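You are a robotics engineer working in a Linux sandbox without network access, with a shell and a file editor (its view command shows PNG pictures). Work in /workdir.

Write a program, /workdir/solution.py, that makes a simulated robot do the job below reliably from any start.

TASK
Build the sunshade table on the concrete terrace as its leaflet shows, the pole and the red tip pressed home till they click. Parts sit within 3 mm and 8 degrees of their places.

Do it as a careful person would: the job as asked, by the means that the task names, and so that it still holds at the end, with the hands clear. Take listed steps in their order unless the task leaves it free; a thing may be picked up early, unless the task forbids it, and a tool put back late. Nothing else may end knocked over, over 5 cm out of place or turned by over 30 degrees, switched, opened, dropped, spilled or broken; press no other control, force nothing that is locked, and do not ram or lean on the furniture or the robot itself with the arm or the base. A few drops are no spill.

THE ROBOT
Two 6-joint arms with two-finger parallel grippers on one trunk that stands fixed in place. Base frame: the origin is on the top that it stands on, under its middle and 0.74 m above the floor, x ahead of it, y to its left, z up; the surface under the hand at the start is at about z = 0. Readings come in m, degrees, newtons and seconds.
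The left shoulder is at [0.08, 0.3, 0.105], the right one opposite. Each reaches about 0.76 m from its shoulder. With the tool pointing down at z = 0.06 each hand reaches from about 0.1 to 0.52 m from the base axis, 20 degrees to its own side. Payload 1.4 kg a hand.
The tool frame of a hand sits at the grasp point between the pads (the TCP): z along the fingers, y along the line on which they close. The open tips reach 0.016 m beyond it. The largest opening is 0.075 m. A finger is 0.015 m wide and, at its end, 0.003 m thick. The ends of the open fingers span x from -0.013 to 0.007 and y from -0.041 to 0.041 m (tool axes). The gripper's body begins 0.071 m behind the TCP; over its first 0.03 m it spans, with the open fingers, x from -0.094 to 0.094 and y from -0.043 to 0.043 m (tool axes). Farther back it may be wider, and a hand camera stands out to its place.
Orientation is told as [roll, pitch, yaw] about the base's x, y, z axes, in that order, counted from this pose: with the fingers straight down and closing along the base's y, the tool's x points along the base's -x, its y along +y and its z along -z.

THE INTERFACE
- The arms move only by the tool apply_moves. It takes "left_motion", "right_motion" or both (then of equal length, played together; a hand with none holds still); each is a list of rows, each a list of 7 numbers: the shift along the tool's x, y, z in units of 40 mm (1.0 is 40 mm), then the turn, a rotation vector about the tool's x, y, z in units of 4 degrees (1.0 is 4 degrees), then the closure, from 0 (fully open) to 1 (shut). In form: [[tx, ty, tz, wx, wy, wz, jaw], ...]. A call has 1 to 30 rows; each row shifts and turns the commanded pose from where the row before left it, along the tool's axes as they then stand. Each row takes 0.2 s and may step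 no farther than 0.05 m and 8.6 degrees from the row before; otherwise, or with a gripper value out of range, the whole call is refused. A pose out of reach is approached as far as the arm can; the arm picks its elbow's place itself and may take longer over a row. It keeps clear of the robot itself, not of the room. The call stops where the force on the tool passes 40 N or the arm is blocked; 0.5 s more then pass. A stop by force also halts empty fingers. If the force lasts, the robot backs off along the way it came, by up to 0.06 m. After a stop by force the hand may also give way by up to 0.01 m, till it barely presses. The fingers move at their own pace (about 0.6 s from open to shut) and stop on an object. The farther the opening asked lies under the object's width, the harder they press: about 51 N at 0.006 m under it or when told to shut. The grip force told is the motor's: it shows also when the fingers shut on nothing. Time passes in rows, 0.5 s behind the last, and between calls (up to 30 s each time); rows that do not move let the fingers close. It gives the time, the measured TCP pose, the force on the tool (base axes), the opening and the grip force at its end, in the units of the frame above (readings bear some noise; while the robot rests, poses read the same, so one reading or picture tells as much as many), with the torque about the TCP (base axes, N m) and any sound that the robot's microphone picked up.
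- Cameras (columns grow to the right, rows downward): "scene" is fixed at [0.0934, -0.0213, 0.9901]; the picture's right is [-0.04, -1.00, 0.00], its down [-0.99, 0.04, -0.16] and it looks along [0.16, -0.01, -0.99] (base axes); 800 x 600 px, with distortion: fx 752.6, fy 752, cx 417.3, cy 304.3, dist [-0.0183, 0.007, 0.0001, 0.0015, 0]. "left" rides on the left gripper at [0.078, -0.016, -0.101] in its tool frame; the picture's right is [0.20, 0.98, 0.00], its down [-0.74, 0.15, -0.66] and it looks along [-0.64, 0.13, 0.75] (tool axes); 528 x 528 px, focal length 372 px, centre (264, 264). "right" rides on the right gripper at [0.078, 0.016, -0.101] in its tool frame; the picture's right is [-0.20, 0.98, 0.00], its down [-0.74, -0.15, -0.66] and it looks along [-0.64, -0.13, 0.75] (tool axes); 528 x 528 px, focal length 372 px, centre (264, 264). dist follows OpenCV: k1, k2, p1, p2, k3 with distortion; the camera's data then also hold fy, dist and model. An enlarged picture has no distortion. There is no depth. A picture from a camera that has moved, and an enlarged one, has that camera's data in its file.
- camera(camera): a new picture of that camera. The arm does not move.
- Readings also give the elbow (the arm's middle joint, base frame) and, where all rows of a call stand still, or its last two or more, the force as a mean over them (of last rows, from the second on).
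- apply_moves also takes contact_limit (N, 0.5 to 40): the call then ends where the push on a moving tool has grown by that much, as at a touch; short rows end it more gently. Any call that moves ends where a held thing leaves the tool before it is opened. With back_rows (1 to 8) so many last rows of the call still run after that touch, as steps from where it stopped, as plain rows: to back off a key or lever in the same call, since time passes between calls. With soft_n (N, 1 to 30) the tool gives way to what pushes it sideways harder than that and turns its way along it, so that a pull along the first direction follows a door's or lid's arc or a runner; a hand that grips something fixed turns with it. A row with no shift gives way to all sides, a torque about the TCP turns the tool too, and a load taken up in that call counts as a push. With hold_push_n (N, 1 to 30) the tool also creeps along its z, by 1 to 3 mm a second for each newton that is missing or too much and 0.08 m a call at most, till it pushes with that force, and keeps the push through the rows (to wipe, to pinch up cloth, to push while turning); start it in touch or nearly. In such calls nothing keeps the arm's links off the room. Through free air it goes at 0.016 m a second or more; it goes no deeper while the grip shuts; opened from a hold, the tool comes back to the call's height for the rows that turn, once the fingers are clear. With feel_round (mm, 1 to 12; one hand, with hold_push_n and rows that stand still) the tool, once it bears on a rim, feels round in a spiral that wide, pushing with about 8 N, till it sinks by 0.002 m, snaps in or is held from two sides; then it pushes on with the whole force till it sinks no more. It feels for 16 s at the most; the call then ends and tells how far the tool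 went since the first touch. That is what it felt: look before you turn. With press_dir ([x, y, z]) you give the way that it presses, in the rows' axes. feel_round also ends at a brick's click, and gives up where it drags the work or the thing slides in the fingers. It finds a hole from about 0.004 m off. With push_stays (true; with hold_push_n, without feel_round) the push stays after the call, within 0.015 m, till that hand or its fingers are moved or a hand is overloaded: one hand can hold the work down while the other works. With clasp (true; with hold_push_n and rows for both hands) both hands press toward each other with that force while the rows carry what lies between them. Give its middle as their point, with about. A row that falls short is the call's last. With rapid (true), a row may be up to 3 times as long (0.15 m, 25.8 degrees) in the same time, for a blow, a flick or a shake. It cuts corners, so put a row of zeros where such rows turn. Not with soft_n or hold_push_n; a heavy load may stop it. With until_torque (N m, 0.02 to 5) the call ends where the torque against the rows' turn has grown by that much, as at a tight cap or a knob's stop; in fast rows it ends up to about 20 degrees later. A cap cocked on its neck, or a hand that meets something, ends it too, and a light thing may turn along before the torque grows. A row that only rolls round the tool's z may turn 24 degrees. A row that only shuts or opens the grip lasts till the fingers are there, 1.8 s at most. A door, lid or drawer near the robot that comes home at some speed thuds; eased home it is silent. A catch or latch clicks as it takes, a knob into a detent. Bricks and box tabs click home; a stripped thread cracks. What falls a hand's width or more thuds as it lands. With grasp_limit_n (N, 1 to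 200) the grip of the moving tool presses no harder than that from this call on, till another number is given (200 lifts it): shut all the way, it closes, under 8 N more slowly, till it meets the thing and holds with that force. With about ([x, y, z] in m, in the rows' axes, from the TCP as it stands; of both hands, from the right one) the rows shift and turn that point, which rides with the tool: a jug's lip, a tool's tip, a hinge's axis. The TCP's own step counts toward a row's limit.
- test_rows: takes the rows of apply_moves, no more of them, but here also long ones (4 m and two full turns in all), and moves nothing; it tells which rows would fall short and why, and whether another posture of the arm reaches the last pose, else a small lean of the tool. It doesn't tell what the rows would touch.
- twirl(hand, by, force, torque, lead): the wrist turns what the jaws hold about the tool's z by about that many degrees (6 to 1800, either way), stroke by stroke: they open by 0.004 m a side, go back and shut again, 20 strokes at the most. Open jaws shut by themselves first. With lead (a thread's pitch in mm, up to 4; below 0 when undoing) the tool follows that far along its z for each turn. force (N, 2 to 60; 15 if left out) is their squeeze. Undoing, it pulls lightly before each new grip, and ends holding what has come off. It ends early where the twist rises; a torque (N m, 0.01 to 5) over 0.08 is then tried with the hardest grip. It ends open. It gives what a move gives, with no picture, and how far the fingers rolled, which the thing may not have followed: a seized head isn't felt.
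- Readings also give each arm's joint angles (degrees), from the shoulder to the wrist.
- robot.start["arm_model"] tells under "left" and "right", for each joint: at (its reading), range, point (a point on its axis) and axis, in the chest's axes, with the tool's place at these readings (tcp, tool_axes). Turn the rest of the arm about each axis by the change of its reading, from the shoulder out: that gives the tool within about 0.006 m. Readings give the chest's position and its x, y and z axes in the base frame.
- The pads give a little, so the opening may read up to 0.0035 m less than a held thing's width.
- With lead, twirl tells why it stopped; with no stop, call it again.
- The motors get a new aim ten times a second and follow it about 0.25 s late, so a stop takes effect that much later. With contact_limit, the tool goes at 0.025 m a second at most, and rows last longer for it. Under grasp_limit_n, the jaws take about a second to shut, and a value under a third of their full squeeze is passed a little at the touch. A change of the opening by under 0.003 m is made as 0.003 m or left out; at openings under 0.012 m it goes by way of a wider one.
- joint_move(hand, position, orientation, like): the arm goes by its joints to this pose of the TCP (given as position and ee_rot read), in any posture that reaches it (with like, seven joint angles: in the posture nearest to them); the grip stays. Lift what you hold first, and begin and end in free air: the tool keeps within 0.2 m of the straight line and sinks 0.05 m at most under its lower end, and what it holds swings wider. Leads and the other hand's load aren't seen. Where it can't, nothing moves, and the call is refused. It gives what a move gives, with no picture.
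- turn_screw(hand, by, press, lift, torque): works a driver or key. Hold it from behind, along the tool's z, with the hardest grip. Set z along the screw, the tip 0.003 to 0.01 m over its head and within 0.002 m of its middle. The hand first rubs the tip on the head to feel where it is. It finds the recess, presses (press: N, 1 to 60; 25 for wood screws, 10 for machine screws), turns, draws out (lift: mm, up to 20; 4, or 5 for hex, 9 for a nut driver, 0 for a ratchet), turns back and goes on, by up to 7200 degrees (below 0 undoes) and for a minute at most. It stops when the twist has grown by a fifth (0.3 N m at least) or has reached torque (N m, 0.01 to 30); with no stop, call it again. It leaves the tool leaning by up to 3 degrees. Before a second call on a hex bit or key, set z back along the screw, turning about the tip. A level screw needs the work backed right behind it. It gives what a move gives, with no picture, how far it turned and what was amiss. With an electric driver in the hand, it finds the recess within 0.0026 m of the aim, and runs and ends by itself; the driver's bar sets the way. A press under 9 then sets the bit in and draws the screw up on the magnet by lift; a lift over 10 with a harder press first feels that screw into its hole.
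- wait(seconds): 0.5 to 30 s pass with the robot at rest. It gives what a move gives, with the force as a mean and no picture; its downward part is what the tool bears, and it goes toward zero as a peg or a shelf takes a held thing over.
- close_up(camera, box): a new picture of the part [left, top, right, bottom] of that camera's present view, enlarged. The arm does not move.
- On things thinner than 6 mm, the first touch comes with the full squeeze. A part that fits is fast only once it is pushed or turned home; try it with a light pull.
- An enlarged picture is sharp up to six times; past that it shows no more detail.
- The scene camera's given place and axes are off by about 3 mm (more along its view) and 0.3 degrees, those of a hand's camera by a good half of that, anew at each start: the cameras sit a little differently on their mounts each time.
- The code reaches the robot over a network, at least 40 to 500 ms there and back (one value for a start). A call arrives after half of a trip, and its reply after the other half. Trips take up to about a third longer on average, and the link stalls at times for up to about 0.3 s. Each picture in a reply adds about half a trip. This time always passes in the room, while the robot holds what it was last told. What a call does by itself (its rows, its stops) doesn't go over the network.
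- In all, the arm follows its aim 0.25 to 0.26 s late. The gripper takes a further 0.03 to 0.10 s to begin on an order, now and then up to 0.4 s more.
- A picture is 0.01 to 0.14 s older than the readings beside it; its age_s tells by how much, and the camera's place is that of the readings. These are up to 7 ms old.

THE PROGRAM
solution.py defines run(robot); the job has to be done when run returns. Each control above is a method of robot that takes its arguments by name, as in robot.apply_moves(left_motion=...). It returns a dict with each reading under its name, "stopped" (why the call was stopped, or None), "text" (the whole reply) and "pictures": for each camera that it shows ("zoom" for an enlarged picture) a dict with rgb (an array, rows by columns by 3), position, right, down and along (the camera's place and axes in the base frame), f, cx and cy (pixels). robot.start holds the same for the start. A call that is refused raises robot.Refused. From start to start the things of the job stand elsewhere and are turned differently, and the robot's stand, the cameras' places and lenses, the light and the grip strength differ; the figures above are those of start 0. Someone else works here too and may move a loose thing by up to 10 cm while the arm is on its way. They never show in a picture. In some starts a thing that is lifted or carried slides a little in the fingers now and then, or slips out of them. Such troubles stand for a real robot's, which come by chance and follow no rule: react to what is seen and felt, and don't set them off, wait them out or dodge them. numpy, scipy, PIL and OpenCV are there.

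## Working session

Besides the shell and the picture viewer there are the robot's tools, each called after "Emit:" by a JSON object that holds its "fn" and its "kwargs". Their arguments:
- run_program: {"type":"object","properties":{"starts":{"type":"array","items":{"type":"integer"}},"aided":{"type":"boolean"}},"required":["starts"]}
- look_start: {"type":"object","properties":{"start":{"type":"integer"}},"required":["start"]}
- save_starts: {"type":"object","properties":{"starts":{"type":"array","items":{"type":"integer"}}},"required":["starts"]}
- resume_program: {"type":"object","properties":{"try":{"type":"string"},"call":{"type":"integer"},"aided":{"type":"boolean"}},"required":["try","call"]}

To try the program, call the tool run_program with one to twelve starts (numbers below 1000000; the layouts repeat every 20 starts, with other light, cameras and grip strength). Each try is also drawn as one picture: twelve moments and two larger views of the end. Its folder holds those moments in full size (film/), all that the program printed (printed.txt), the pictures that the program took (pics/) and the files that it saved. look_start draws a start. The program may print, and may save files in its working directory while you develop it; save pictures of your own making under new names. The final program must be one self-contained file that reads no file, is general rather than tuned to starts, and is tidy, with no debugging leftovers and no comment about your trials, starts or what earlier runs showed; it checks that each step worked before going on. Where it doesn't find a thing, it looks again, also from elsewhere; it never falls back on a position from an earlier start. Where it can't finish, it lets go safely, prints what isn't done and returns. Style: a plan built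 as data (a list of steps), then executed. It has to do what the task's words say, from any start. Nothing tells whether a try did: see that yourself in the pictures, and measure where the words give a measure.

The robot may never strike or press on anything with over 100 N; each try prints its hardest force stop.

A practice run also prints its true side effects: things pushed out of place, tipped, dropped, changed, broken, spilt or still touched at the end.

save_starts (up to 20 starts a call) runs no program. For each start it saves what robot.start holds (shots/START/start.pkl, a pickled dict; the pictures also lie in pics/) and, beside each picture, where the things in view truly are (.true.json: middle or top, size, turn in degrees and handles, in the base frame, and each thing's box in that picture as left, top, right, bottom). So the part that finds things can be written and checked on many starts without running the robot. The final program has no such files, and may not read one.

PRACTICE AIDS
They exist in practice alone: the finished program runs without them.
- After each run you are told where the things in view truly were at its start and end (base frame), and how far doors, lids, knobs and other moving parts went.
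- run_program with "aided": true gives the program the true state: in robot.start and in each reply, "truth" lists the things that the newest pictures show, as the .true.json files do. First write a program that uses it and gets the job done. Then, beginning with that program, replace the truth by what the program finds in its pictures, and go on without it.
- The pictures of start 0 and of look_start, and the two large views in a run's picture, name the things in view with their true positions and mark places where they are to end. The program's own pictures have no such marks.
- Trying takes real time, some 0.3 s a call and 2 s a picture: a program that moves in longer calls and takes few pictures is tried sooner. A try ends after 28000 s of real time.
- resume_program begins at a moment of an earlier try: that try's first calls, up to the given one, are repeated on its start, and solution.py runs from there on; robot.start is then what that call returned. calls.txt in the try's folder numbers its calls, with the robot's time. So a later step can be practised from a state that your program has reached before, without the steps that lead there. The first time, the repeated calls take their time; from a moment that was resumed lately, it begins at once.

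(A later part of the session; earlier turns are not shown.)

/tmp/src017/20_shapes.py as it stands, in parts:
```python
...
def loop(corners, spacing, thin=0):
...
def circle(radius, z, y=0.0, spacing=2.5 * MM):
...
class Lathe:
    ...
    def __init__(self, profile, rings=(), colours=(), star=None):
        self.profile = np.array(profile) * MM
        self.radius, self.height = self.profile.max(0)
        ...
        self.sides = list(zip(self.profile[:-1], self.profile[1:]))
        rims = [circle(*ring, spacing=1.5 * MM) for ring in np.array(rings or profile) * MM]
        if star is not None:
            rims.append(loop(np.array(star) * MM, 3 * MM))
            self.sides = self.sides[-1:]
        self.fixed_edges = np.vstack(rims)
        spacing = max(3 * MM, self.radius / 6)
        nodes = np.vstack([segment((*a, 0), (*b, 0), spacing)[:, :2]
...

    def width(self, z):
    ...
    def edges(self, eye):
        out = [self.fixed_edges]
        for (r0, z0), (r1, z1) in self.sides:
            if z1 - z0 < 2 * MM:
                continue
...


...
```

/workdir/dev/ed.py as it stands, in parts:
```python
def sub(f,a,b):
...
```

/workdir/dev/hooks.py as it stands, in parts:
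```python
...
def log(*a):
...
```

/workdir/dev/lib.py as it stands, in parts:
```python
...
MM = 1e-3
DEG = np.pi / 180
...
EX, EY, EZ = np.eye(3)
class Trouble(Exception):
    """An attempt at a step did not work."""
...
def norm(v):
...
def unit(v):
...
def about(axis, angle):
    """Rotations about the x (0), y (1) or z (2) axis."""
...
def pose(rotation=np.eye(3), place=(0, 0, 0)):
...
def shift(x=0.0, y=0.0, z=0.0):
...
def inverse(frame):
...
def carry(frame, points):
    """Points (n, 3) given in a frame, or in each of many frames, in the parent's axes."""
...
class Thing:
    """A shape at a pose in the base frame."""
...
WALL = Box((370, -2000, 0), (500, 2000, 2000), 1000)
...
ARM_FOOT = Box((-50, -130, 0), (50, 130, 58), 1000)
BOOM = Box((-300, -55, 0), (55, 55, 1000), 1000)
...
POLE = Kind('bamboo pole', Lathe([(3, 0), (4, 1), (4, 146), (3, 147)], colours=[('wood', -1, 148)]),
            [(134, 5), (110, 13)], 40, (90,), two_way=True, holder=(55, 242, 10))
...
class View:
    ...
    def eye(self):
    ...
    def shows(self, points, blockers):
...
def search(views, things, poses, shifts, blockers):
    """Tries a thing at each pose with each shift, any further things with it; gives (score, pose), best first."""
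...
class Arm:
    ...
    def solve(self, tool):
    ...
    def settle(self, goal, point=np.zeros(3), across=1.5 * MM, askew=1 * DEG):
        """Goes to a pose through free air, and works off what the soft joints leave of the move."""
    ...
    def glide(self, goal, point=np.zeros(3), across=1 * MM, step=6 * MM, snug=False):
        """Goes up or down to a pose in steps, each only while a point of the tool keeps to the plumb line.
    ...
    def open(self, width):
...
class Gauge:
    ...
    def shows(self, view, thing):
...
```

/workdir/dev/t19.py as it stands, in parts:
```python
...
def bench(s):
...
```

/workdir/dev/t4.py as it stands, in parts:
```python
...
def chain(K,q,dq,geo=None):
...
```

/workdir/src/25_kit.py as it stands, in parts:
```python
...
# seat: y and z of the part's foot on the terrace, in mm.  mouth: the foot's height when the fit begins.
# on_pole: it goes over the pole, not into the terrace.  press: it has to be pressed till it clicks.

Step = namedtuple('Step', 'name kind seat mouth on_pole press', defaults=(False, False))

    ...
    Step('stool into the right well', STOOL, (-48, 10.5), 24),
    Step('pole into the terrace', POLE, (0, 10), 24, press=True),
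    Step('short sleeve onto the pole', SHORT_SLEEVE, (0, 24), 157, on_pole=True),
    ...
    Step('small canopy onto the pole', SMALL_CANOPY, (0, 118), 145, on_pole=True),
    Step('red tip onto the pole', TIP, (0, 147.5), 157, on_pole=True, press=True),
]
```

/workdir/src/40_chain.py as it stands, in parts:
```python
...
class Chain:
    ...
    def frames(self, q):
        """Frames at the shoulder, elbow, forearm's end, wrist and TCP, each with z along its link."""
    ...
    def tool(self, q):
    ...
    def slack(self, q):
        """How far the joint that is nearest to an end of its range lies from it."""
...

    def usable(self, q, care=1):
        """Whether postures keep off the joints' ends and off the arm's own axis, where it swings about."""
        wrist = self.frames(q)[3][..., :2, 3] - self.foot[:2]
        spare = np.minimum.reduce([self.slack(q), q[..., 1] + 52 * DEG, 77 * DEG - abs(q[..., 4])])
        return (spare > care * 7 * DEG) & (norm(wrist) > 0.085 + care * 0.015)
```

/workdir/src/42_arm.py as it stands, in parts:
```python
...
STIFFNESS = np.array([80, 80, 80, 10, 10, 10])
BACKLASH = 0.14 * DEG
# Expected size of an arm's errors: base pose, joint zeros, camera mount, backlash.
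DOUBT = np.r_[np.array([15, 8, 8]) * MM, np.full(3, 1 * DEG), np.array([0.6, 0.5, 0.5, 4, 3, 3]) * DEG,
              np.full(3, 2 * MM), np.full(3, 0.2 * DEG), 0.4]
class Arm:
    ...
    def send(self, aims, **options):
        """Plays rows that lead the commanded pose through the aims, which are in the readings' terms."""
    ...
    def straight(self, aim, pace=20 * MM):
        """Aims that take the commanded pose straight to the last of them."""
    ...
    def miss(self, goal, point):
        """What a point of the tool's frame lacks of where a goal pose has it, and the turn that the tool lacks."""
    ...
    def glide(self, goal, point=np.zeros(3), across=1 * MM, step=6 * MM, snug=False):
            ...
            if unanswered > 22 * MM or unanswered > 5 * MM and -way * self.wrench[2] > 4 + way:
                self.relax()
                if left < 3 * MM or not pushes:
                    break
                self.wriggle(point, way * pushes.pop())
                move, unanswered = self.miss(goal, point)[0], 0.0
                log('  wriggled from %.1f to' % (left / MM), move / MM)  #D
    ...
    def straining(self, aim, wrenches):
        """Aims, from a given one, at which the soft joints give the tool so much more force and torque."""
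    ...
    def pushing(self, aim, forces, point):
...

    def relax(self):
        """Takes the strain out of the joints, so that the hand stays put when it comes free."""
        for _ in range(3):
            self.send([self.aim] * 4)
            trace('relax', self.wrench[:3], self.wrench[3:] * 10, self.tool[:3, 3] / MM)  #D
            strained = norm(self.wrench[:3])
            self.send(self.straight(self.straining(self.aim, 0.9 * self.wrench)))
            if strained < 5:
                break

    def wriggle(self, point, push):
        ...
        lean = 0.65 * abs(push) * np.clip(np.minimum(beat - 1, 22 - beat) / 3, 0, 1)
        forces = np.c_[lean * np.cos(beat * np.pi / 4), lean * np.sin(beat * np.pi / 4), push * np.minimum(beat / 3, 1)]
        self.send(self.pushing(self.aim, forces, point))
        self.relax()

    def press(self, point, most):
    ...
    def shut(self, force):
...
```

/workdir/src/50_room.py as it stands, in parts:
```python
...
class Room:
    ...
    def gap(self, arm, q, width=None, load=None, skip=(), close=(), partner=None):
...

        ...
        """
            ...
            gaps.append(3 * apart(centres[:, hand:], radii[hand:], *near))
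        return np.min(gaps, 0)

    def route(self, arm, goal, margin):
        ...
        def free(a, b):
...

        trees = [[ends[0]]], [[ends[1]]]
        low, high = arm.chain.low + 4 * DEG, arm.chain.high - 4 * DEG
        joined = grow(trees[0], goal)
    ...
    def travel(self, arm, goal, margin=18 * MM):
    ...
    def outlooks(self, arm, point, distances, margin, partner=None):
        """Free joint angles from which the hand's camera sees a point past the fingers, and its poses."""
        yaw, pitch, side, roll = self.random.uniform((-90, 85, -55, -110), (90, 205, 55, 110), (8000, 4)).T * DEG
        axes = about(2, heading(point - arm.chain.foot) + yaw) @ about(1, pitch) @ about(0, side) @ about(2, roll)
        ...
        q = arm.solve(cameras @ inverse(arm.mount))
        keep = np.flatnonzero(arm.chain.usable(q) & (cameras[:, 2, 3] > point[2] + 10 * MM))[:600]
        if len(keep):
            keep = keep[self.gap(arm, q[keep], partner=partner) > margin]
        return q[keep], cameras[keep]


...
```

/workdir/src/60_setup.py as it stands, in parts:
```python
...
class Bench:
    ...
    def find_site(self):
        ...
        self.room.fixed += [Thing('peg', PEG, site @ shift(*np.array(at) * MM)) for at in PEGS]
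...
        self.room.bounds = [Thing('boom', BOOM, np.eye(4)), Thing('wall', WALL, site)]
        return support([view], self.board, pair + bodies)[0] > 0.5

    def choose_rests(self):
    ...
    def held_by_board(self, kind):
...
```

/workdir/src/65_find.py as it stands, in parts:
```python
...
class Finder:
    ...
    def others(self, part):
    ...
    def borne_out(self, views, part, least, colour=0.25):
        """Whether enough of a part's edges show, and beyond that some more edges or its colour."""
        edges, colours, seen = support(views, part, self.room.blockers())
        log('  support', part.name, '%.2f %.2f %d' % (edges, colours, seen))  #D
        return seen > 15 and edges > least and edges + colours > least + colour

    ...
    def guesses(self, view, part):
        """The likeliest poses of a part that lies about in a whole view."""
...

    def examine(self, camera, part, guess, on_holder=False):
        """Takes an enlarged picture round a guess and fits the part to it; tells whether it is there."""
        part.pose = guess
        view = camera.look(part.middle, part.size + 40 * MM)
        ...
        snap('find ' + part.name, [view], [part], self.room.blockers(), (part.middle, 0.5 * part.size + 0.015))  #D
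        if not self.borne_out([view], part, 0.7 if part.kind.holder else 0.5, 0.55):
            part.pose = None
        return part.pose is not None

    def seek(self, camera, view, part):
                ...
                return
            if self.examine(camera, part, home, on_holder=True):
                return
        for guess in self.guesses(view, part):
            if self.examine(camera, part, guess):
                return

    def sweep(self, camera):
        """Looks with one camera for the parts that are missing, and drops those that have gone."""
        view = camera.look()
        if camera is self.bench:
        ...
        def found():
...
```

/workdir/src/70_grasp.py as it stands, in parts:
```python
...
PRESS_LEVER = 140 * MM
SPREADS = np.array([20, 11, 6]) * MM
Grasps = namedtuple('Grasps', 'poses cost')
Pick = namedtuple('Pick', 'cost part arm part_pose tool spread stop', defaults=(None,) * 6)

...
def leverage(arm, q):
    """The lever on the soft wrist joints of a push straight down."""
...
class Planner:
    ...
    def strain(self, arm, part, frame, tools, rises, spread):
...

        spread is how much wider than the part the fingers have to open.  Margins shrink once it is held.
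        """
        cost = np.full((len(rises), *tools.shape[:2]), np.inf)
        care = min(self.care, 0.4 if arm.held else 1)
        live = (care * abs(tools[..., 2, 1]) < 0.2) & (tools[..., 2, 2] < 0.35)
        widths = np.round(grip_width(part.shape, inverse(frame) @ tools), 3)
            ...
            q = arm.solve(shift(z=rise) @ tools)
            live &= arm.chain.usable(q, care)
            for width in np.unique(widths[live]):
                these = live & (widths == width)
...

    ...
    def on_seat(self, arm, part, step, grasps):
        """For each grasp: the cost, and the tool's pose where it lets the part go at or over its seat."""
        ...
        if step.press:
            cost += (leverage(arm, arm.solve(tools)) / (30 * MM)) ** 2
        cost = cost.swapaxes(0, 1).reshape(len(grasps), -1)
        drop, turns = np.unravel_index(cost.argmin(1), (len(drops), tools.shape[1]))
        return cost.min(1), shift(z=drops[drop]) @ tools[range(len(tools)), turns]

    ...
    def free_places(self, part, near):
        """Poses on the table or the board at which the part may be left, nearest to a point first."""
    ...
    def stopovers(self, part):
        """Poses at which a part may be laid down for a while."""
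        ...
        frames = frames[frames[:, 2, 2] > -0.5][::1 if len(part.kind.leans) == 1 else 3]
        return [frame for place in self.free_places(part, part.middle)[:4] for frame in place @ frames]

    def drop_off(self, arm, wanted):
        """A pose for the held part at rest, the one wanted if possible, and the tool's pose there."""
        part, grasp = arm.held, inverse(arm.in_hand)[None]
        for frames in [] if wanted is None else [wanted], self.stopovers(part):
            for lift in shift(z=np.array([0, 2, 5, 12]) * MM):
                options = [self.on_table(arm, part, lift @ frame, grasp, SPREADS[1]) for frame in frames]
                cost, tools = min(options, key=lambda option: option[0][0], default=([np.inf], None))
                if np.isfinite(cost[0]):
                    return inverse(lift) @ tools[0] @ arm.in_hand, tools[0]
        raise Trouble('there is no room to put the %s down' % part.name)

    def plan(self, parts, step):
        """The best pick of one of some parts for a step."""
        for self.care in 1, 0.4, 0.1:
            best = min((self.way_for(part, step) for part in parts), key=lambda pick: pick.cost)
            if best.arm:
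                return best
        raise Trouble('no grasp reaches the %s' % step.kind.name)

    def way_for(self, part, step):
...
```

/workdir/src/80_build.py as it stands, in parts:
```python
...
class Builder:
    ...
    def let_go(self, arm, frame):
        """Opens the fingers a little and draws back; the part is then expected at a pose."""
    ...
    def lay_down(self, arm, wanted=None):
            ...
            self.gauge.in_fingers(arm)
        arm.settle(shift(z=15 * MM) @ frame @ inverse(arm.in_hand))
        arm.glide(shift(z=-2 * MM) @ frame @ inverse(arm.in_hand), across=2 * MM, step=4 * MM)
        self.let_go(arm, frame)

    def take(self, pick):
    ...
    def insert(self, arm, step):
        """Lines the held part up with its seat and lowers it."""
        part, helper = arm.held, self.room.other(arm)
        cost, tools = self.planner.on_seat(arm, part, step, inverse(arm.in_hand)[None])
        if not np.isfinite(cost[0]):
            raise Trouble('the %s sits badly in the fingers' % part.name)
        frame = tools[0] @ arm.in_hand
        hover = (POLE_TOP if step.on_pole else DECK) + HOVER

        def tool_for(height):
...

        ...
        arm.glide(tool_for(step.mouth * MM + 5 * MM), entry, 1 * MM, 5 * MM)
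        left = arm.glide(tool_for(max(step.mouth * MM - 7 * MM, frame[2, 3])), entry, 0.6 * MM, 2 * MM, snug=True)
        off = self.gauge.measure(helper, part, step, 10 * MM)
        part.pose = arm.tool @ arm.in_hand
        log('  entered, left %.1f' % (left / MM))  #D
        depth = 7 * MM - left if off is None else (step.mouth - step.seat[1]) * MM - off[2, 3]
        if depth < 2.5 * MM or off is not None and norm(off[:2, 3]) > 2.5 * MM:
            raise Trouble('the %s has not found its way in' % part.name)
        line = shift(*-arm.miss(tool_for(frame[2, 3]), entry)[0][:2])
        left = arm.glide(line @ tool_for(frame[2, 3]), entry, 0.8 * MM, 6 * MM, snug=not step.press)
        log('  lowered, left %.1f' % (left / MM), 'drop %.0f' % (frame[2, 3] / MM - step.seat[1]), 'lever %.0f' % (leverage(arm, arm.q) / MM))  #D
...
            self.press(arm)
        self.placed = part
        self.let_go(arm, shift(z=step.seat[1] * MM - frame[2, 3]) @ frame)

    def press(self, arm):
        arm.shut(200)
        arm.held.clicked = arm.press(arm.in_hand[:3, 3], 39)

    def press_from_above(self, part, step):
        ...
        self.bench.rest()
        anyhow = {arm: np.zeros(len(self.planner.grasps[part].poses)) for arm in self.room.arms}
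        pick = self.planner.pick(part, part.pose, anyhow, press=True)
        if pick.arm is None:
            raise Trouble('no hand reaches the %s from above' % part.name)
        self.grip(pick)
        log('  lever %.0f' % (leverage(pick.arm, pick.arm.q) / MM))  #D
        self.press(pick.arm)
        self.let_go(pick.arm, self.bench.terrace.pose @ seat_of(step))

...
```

View /workdir/view/a.png

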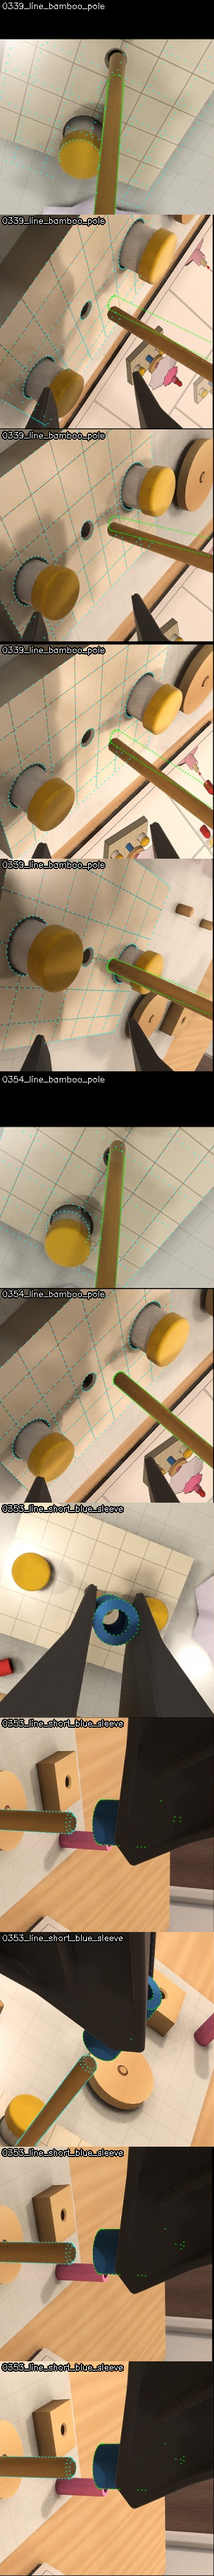

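```bash
cd /workdir && cat > dev/lu.py <<'E'
import sys,re,numpy as np
from collections import defaultdict
D=defaultdict(list)
for run in sys.argv[1:]:
    step=None;cur=[]
    for l in open(run+'/log.txt'):
        if '=====' in l: step=l.split('===== ')[1].strip()
        if 'line up' in l: cur.append(l)
        if cur and ('entered' in l or 'TROUBLE' in l):
            m=re.search(r'drift \[(.*?)\] ways \[(.*?)\] \[\[(\d+), (\d+)\]',cur[-1]);d=np.array(m[1].split(),float)
            D[step].append('%s:%d d%.1f o%s/%s%s'%(run.split('start')[1],len(cur),np.linalg.norm(d),m[3],m[4],'!' if 'TROUBLE' in l else ''));cur=[]
for k,v in D.items(): print(k,'\n   ',' | '.join(v))
E
python3 dev/lu.py runs/020_start*; grep -c wriggled runs/020_start*/log.txt | tr '\n' ' '; cat /tmp/a.txt /tmp/b.txt
```

```text
stool into the left well 
    1:1 d0.6 o95/97 | 10:1 d1.5 o90/93 | 11:1 d2.0 o95/97 | 13:1 d0.8 o91/100 | 16:1 d1.6 o94/98 | 17:1 d1.5 o96/99 | 19:1 d2.7 o81/94 | 3:1 d1.1 o95/98 | 4:1 d1.6 o57/99 | 6:1 d1.4 o98/99 | 7:1 d1.4 o92/99 | 9:1 d0.7 o94/100
stool into the right well 
    1:1 d1.4 o81/95 | 10:1 d1.3 o62/99 | 11:1 d5.3 o85/52 | 13:1 d1.1 o89/99 | 16:1 d0.8 o82/97 | 17:1 d0.6 o95/91 | 19:1 d3.0 o74/93 | 3:1 d0.3 o100/96 | 4:1 d1.1 o91/98 | 6:1 d1.5 o100/99 | 7:1 d1.4 o92/94 | 9:1 d3.2 o87/97
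pole into the terrace 
    1:1 d0.6 o79/97 | 10:1 d1.7 o62/97 | 11:2 d10.5 o56/25 | 13:1 d2.3 o81/98 | 16:1 d1.3 o89/97 | 17:4 d16.6 o69/13! | 17:1 d5.8 o66/51 | 3:1 d0.6 o74/95 | 4:1 d1.7 o73/95 | 6:1 d1.6 o87/90 | 7:1 d0.8 o81/92 | 9:1 d0.5 o76/100
short sleeve onto the pole 
    1:2 d0.9 o100/0 | 10:1 d2.3 o98/59 | 11:4 d1.6 o94/0! | 11:3 d2.0 o97/0 | 13:4 d2.6 o99/0 | 16:4 d1.5 o98/0 | 17:3 d1.6 o100/0 | 3:1 d0.8 o100/88 | 4:2 d1.7 o100/0 | 6:1 d1.4 o100/0! | 7:2 d1.7 o100/0 | 9:4 d2.3 o100/0! | 9:4 d1.3 o100/0! | 9:3 d2.3 o100/0
table top onto the pole 
    1:1 d1.5 o99/100 | 10:2 d1.0 o94/0 | 11:2 d0.6 o99/0 | 13:2 d1.1 o99/0 | 16:1 d1.5 o96/87 | 17:2 d1.2 o100/0 | 3:2 d1.4 o100/0 | 4:1 d2.3 o97/72 | 7:4 d1.2 o98/0 | 9:2 d1.4 o98/0
long sleeve onto the pole 
    1:1 d1.6 o99/53 | 10:1 d2.0 o91/77 | 11:1 d1.6 o99/72 | 13:1 d1.3 o99/78 | 16:1 d1.0 o99/82 | 3:1 d0.8 o99/74 | 4:1 d2.0 o97/87 | 7:1 d2.1 o97/66 | 9:1 d0.8 o94/81
large canopy onto the pole 
    1:2 d2.5 o80/0 | 10:2 d2.1 o70/0 | 11:2 d1.8 o81/0 | 13:2 d3.0 o76/0 | 16:2 d2.5 o84/0 | 3:2 d0.7 o83/0 | 4:2 d1.7 o76/0 | 7:2 d1.1 o79/0 | 9:2 d1.7 o85/0
small canopy onto the pole 
    1:2 d2.1 o75/100 | 10:2 d1.6 o78/0 | 11:2 d0.9 o78/0 | 13:2 d1.8 o80/100 | 16:2 d1.2 o79/100 | 3:2 d1.3 o78/100 | 4:2 d0.9 o82/91 | 7:2 d1.2 o80/100 | 9:2 d1.7 o83/0
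red tip onto the pole 
    1:1 d1.1 o88/92 | 1:1 d0.4 o92/86 | 10:1 d1.2 o90/83 | 11:1 d2.9 o85/69 | 11:1 d2.4 o87/80 | 13:1 d0.4 o87/85 | 16:1 d1.3 o89/78 | 3:1 d3.3 o93/59 | 4:1 d0.4 o81/83 | 7:1 d0.8 o90/52 | 9:1 d0.8 o85/86
runs/020_start1/log.txt:3 runs/020_start10/log.txt:3 runs/020_start11/log.txt:8 runs/020_start13/log.txt:2 runs/020_start16/log.txt:4 runs/020_start17/log.txt:0 runs/020_start19/log.txt:1 runs/020_start3/log.txt:0 runs/020_start4/log.txt:2 runs/020_start6/log.txt:0 runs/020_start7/log.txt:1 runs/020_start9/log.txt:4 
```

```bash
cd /workdir && cp -r src /tmp/src020 && cat > /tmp/e8.py <<'E'
import sys;sys.path.insert(0,'dev')
from ed import sub
# 1 keep-out round the feet hides nothing
sub('src/60_setup.py',"""        self.room.fixed += [Thing('foot', ARM_FOOT, pose(place=arm.chain.foot * [1, 0.9, 0])) for arm in self.arms]
        self.room.bounds = [Thing('boom', BOOM, np.eye(4)), Thing('wall', WALL, site)]
""","""        self.room.bounds = [Thing('boom', BOOM, np.eye(4)), Thing('wall', WALL, site)]
        self.room.bounds += [Thing('foot', ARM_FOOT, pose(place=arm.chain.foot * [1, 0.9, 0])) for arm in self.arms]
""")
# 2 wrist off the arm's axis
sub('src/40_chain.py',"""    def usable(self, q, care=1):
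        \"\"\"Whether postures keep off the joints' ends and off the arm's own axis, where it swings about.\"\"\"
        wrist = self.frames(q)[3][..., :2, 3] - self.foot[:2]
        spare = np.minimum.reduce([self.slack(q), q[..., 1] + 52 * DEG, 77 * DEG - abs(q[..., 4])])
        return (spare > care * 7 * DEG) & (norm(wrist) > 0.085 + care * 0.015)
""","""    def outreach(self, q):
        \"\"\"How far the wrist lies before the arm's own axis; near that axis the arm swings about.\"\"\"
        return self.ledge + np.sin(np.cumsum(q[..., 1:4], -1)) @ self.links

    def usable(self, q, care=1):
        \"\"\"Whether postures keep off the joints' ends, full stretch and the arm's own axis.\"\"\"
        spare = np.minimum.reduce([self.slack(q), q[..., 1] + 52 * DEG, 77 * DEG - abs(q[..., 4])])
        return (spare > care * 7 * DEG) & (self.outreach(q) > 0.085 + care * 0.015)
""")
sub('src/50_room.py',"        return np.min(gaps, 0)\n","        return np.min([*gaps, arm.chain.outreach(q) - 45 * MM], 0)\n")
sub('src/50_room.py',"low, high = arm.chain.low + 4 * DEG, arm.chain.high - 4 * DEG","low, high = arm.chain.low + 8 * DEG, arm.chain.high - 8 * DEG")
# stratified outlooks
sub('src/50_room.py',"(90, 205, 55, 110), (8000, 4))","(90, 205, 55, 110), (30000, 4))")
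sub('src/50_room.py',"""        keep = np.flatnonzero(arm.chain.usable(q) & (cameras[:, 2, 3] > point[2] + 10 * MM))[:600]
        if len(keep):
""","""        keep = np.flatnonzero(arm.chain.usable(q) & (cameras[:, 2, 3] > point[2] + 10 * MM))
        if len(keep):
            cells = np.rint(4 * unit(cameras[keep, :3, 3] - point) + 4).astype(int) @ [81, 9, 1]
            keep = keep[np.argsort(np.bincount(cells)[cells] * self.random.random(len(keep)))[:700]]
""")
# 3 care tiers
sub('src/70_grasp.py',"""        care = min(self.care, 0.4 if arm.held else 1)
""","""        care = self.care
""")
sub('src/70_grasp.py',"spread is how much wider than the part the fingers have to open.  Margins shrink once it is held.","spread is how much wider than the part the fingers have to open.")
sub('src/70_grasp.py',"            live &= arm.chain.usable(q, care)\n","            live &= arm.chain.usable(q, care) & (q[..., 2] > (12 + 20 * care) * DEG)\n")
sub('src/70_grasp.py',"""            cost += (leverage(arm, arm.solve(tools)) / (30 * MM)) ** 2
""","""            cost += (leverage(arm, arm.solve(tools)) / (30 * MM)) ** 2
        if step.on_pole and part.shape.radius < 10 * MM:  # the hand's camera should see the pole beside the part
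            cost += 4 * (unit(carry(grasps, arm.mount[None, :3, 3]))[..., 2] > 0.85)
""")
sub('src/70_grasp.py',"""        for frames in [] if wanted is None else [wanted], self.stopovers(part):
            for lift in shift(z=np.array([0, 2, 5, 12]) * MM):
""","""        for frames in [] if wanted is None else [wanted], self.stopovers(part):
            for lift, self.care in zip(shift(z=np.array([0, 2, 5, 12, 30]) * MM), (0.4, 0.3, 0.2, 0.1, 0.1)):
""")
sub('src/70_grasp.py',"""        return [frame for place in self.free_places(part, part.middle)[:4] for frame in place @ frames]
""","""        frames = [frame for place in self.free_places(part, part.middle)[:4] for frame in place @ frames]
        return frames + [self.bench.held_by_board(POLE)] * (part.kind is POLE)
""")
sub('src/70_grasp.py',"""    def plan(self, parts, step):
""","""    def release(self, arm, step):
        \"\"\"The pose at or over its seat at which the held part is to be let go.\"\"\"
        for self.care in 0.4, 0.05:
            cost, tools = self.on_seat(arm, arm.held, step, inverse(arm.in_hand)[None])
            if np.isfinite(cost[0]):
                return tools[0] @ arm.in_hand
        raise Trouble('the %s sits badly in the fingers' % arm.held.name)

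    def plan_press(self, part):
        \"\"\"The pick of a part in its seat from which a hand can push best.\"\"\"
        anyhow = {arm: np.zeros(len(self.grasps[part].poses)) for arm in self.room.arms}
        for self.care in CARES:
            best = self.pick(part, part.pose, anyhow, press=True)
            if best.arm:
                return best
        raise Trouble('no hand reaches the %s from above' % part.name)

    def plan(self, parts, step):
""")
sub('src/70_grasp.py',"        for self.care in 1, 0.4, 0.1:\n","        for self.care in CARES:\n")
sub('src/70_grasp.py',"""        raise Trouble('no grasp reaches the %s' % step.kind.name)
""","""        for part in parts:
            part.pose = None
        raise Trouble('no grasp reaches the %s' % step.kind.name)
""")
sub('src/70_grasp.py',"SPREADS = np.array([20, 11, 6]) * MM\n","SPREADS = np.array([20, 11, 6]) * MM\nCARES = 1, 0.5, 0.15\n")
sub('src/80_build.py',"""        cost, tools = self.planner.on_seat(arm, part, step, inverse(arm.in_hand)[None])
        if not np.isfinite(cost[0]):
            raise Trouble('the %s sits badly in the fingers' % part.name)
        frame = tools[0] @ arm.in_hand
""","""        frame = self.planner.release(arm, step)
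""")
sub('src/80_build.py',"""        anyhow = {arm: np.zeros(len(self.planner.grasps[part].poses)) for arm in self.room.arms}
        pick = self.planner.pick(part, part.pose, anyhow, press=True)
        if pick.arm is None:
            raise Trouble('no hand reaches the %s from above' % part.name)
""","""        pick = self.planner.plan_press(part)
""")
# 4 lay down, also into the holder
sub('src/80_build.py',"""        arm.settle(shift(z=15 * MM) @ frame @ inverse(arm.in_hand))
        arm.glide(shift(z=-2 * MM) @ frame @ inverse(arm.in_hand), across=2 * MM, step=4 * MM)
        self.let_go(arm, frame)
""","""        goal, foot = shift(z=tool[2, 3] - arm.tool[2, 3] + 28 * MM) @ arm.tool, arm.in_hand[:3, 3]
        goal = frame @ inverse(arm.in_hand)
        slotted = part.kind is POLE and frame[2, 2] > 0.7
        arm.settle(shift(z=20 * MM) @ goal, foot)
        left = arm.glide(shift(z=-2 * MM) @ goal, foot, (2 - slotted) * MM, 4 * MM, snug=slotted)
        if slotted and left > 8 * MM:
            raise Trouble('the pole does not go back into its stand')
        self.let_go(arm, frame)
""")
sub('src/80_build.py',"""        goal, foot = shift(z=tool[2, 3] - arm.tool[2, 3] + 28 * MM) @ arm.tool, arm.in_hand[:3, 3]
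        goal = frame @ inverse(arm.in_hand)
""","""        goal, foot = shift(z=(tool @ arm.in_hand - frame)[2, 3].clip(0, 30 * MM) * 0) @ frame @ inverse(arm.in_hand), arm.in_hand[:3, 3]
""")
sub('src/80_build.py',"shift(z=(tool @ arm.in_hand - frame)[2, 3].clip(0, 30 * MM) * 0) @ frame","frame")
E
python3 /tmp/e8.py; sed -n '/def lay_down/,/def take/p' src/80_build.py; cat /tmp/a.txt /tmp/b.txt
```

```text
    def lay_down(self, arm, wanted=None):
        """Puts the held part down: at the pose wanted if it can, else wherever it goes best."""
        part = arm.held
        frame, tool = self.planner.drop_off(arm, wanted)
        self.room.travel(arm, arm.solve(shift(z=30 * MM) @ tool))
        with suppress(Trouble):
            self.gauge.in_fingers(arm)
        goal, foot = frame @ inverse(arm.in_hand), arm.in_hand[:3, 3]
        slotted = part.kind is POLE and frame[2, 2] > 0.7
        arm.settle(shift(z=20 * MM) @ goal, foot)
        left = arm.glide(shift(z=-2 * MM) @ goal, foot, (2 - slotted) * MM, 4 * MM, snug=slotted)
        if slotted and left > 8 * MM:
            raise Trouble('the pole does not go back into its stand')
        self.let_go(arm, frame)

    def take(self, pick):
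```

```bash
cd /workdir && cat > /tmp/e9.py <<'E'
import sys;sys.path.insert(0,'dev')
from ed import sub
sub('src/70_grasp.py','''"""A pose for the held part at rest, the one wanted if possible, and the tool's pose there."""''','''"""A pose for the held part at rest, the one wanted if possible, and the lift over it at which to let go."""''')
sub('src/70_grasp.py',"return inverse(lift) @ tools[0] @ arm.in_hand, tools[0]","return inverse(lift) @ tools[0] @ arm.in_hand, lift")
sub('src/80_build.py',"""        frame, tool = self.planner.drop_off(arm, wanted)
        self.room.travel(arm, arm.solve(shift(z=30 * MM) @ tool))
""","""        frame, lift = self.planner.drop_off(arm, wanted)
        self.room.travel(arm, arm.solve(shift(z=30 * MM) @ lift @ frame @ inverse(arm.in_hand)))
""")
sub('src/80_build.py',"goal, foot = frame @ inverse(arm.in_hand),","goal, foot = lift @ frame @ inverse(arm.in_hand),")
# 5 finder
sub('src/65_find.py',"""    def examine(self, camera, part, guess, on_holder=False):
        \"\"\"Takes an enlarged picture round a guess and fits the part to it; tells whether it is there.\"\"\"
""","""    def examine(self, camera, part, guess, on_holder=False):
        \"\"\"Takes an enlarged picture round a guess and fits the part to it; gives the fit's merit, 0 if it is not there.\"\"\"
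""")
sub('src/65_find.py',"""        if not self.borne_out([view], part, 0.7 if part.kind.holder else 0.5, 0.55):
            part.pose = None
        return part.pose is not None
""","""        in_sight = view.shows(carry(part.pose, part.shape.skin), self.others(part)).mean()
        return self.borne_out([view], part, 0.7 if part.kind.holder else 0.5, 0.55) * in_sight * (in_sight > 0.4)
""")
sub('src/65_find.py',"""            if self.examine(camera, part, home, on_holder=True):
                return
        for guess in self.guesses(view, part):
            if self.examine(camera, part, guess):
                return
""","""            if self.examine(camera, part, home, on_holder=True):
                return
        part.pose, found = None, [(0, None)]
        for guess in self.guesses(view, part):
            found.append((self.examine(camera, part, guess), part.pose))
            if found[-1][0] > 0.68:
                break
        part.pose = max(found, key=lambda entry: entry[0])[1]
""")
sub('src/65_find.py',"""        \"\"\"Whether enough of a part's edges show, and beyond that some more edges or its colour.\"\"\"
""","""        \"\"\"The share of a part's edges that show; 0 if it is too small, or if little more and little colour show.\"\"\"
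""")
sub('src/65_find.py',"return seen > 15 and edges > least and edges + colours > least + colour","return edges * (seen > 15 and edges > least and edges + colours > least + colour)")
# 6 rings seen edge-on
sub('src/20_shapes.py',"""        rims = [circle(*ring, spacing=1.5 * MM) for ring in np.array(rings or profile) * MM]
        if star is not None:
            rims.append(loop(np.array(star) * MM, 3 * MM))
            self.sides = self.sides[-1:]
        self.fixed_edges = np.vstack(rims)
""","""        self.rings = np.vstack([circle(*ring, spacing=1.5 * MM) for ring in np.array(rings or profile) * MM])
        self.bores = 2 * norm(self.rings[:, :2]) < self.width(self.rings[:, 2]) - 2 * MM
        self.star = np.zeros((0, 7))
        if star is not None:
            self.star, self.sides = loop(np.array(star) * MM, 3 * MM), self.sides[-1:]
""")
sub('src/20_shapes.py',"""        out = [self.fixed_edges]
        for (r0""","""        edge_on = abs(eye[2] - self.rings[:, 2]) < 0.25 * norm(eye[:2])
        out = [self.star, self.rings[~(edge_on & (self.bores | (self.rings[:, :2] @ eye[:2] < 0)))]]
        for (r0""")
# 7 relax keeps a push
sub('src/42_arm.py',"""    def relax(self):
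        \"\"\"Takes the strain out of the joints, so that the hand stays put when it comes free.\"\"\"
""","""    def relax(self, push=0.0):
        \"\"\"Takes the strain out of the joints, but for a push up or down, so that the hand stays put when it comes free.\"\"\"
""")
sub('src/42_arm.py',"""            strained = norm(self.wrench[:3])
            self.send(self.straight(self.straining(self.aim, 0.9 * self.wrench)))
            if strained < 5:
""","""            excess = self.wrench + push * np.eye(6)[2]
            self.send(self.straight(self.straining(self.aim, 0.9 * excess)))
            if norm(excess[:3]) < 5:
""")
sub('src/42_arm.py',"""                self.relax()
                if left < 3 * MM or not pushes:""","""                self.relax(way * TOUCH)
                if left < 3 * MM or not pushes:""")
sub('src/42_arm.py',"""        forces = np.c_[lean * np.cos(beat * np.pi / 4), lean * np.sin(beat * np.pi / 4), push * np.minimum(beat / 3, 1)]
        self.send(self.pushing(self.aim, forces, point))
        self.relax()
""","""        more = (push - np.sign(push) * TOUCH) * np.minimum(beat / 3, 1)
        self.send(self.pushing(self.aim, np.c_[lean * np.cos(beat * np.pi / 4), lean * np.sin(beat * np.pi / 4), more], point))
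        self.relax(np.sign(push) * TOUCH)
""")
sub('src/42_arm.py',"""        self.relax()
        slack, start = self.aim, self.tool[2, 3]
        for force in np.arange(3, most + 1, 3):
            self.send(self.straight(self.pushing(slack, -force * EZ, point), 4 * MM))
""","""        slack, start = self.straining(self.aim, self.wrench * [0.5, 0.5, 1, 0.5, 0.5, 0.5]), self.tool[2, 3]
        for force in np.arange(6, most + 1, 3):
            self.send(self.straight(self.pushing(slack, -force * EZ, point), 4 * MM))
""")
sub('src/42_arm.py',"BACKLASH = 0.14 * DEG\n","BACKLASH = 0.14 * DEG\nTOUCH = 2.0\n")
sub('src/25_kit.py',"press: it has to be pressed till it clicks.","press: it has to be pressed till it clicks, with up to so many N.")
sub('src/25_kit.py',"defaults=(False, False))","defaults=(False, 0))")
sub('src/25_kit.py',"24, press=True)","24, press=39)")
sub('src/25_kit.py',"on_pole=True, press=True)","on_pole=True, press=24)")
sub('src/80_build.py',"""        left = arm.glide(tool_for(max(step.mouth * MM - 7 * MM, frame[2, 3])), entry, 0.6 * MM, 2 * MM, snug=True)
""","""        lead = min(7, 0.6 * (step.mouth - step.seat[1])) * MM
        left = arm.glide(tool_for(step.mouth * MM - lead), entry, 0.6 * MM, 2 * MM, snug=True)
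""")
sub('src/80_build.py',"depth = 7 * MM - left if","depth = lead - left if")
sub('src/80_build.py',"""        line = shift(*-arm.miss(tool_for(frame[2, 3]), entry)[0][:2])
        left = arm.glide(line @ tool_for(frame[2, 3]), entry, 0.8 * MM, 6 * MM, snug=not step.press)
        log('  lowered, left %.1f' % (left / MM), 'drop %.0f' % (frame[2, 3] / MM - step.seat[1]), 'lever %.0f' % (leverage(arm, arm.q) / MM))  #D
        if step.press and leverage(arm, arm.q) < PRESS_LEVER:
            self.press(arm)
""","""        if step.press and leverage(arm, arm.q) < PRESS_LEVER:
            self.press(arm, step.press)
        else:
            line = shift(*-arm.miss(tool_for(frame[2, 3]), entry)[0][:2])
            left = arm.glide(line @ tool_for(frame[2, 3]), entry, 0.8 * MM, 6 * MM, snug=not step.press)
        log('  lowered, left %.1f' % (left / MM), 'drop %.0f' % (frame[2, 3] / MM - step.seat[1]), 'lever %.0f' % (leverage(arm, arm.q) / MM))  #D
""")
sub('src/80_build.py',"""    def press(self, arm):
        arm.shut(200)
        arm.held.clicked = arm.press(arm.in_hand[:3, 3], 39)
""","""    def press(self, arm, most):
        arm.shut(200)
        arm.held.clicked = arm.press(arm.in_hand[:3, 3], most)
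""")
sub('src/80_build.py',"        self.press(pick.arm)\n","        self.press(pick.arm, 39)\n")
E
python3 /tmp/e9.py; python3 build.py lib; cat /tmp/a.txt /tmp/b.txt; ls runs/020_start1/state | tail -30
```

```text
lib 2038 lines
0466_insert.pkl
0468_in_fingers.pkl
0468_line_up.pkl
0484_measure.pkl
0513_measure.pkl
0514_attempt.pkl
0520_before_grip.pkl
0530_in_fingers.pkl
0531_insert.pkl
0534_in_fingers.pkl
0534_line_up.pkl
0584_measure.pkl
0601_measure.pkl
0602_attempt.pkl
0608_before_grip.pkl
0630_in_fingers.pkl
0631_insert.pkl
0636_in_fingers.pkl
0636_line_up.pkl
0675_measure.pkl
0686_measure.pkl
0687_attempt.pkl
0694_before_grip.pkl
0707_in_fingers.pkl
0708_insert.pkl
0711_in_fingers.pkl
0711_line_up.pkl
0751_measure.pkl
0781_measure.pkl
0783_measure.pkl
```

```bash
cd /workdir; wc -l src/* dev/*.py; cat /tmp/a.txt | tail -5; cat /tmp/b.txt | tail -5; ps aux | grep -c snapshot; ls runs | tail -20
```

```text
    23 src/00_head.py
    87 src/10_math.py
   137 src/20_shapes.py
   131 src/25_kit.py
   212 src/30_vision.py
    73 src/40_chain.py
   260 src/42_arm.py
   109 src/50_room.py
   180 src/60_setup.py
   146 src/65_find.py
   214 src/70_grasp.py
   152 src/75_sight.py
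   250 src/80_build.py
    17 dev/an2.py
     3 dev/ed.py
    29 dev/exp1.py
    41 dev/exp2.py
    21 dev/exp3.py
    21 dev/exp4.py
     9 dev/exp5.py
    64 dev/hooks.py
    15 dev/jumps.py
    41 dev/kin.py
  2038 dev/lib.py
    12 dev/lu.py
    15 dev/plot.py
    20 dev/probe_body.py
    28 dev/replay.py
    10 dev/sheet.py
    15 dev/show.py
    41 dev/snapshot.py
    16 dev/t1.py
    18 dev/t10.py
    13 dev/t11.py
    19 dev/t12.py
     9 dev/t12b.py
    11 dev/t13.py
    22 dev/t14.py
     7 dev/t15.py
    33 dev/t16.py
     9 dev/t17.py
    45 dev/t18.py
    34 dev/t19.py
    26 dev/t2.py
    38 dev/t20.py
    21 dev/t21.py
     8 dev/t22.py
    21 dev/t23.py
    34 dev/t24.py
     9 dev/t25.py
    35 dev/t26.py
    20 dev/t27.py
    23 dev/t28.py
    23 dev/t3.py
    44 dev/t4.py
    11 dev/t5.py
    29 dev/t6.py
    17 dev/t7.py
    30 dev/t8.py
    13 dev/tr.py
   108 dev/vis.py
  5160 total
red tip onto the pole: the red tip is not seen at its seat
The sunshade table is built.
runs/020_start1 962
3
017_start4
018_start0
018_start1
018_start2
018_start5
018_start7
018_start8
019_start2
020_start1
020_start10
020_start11
020_start13
020_start16
020_start17
020_start19
020_start3
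020_start4
020_start6
020_start7
020_start9
```

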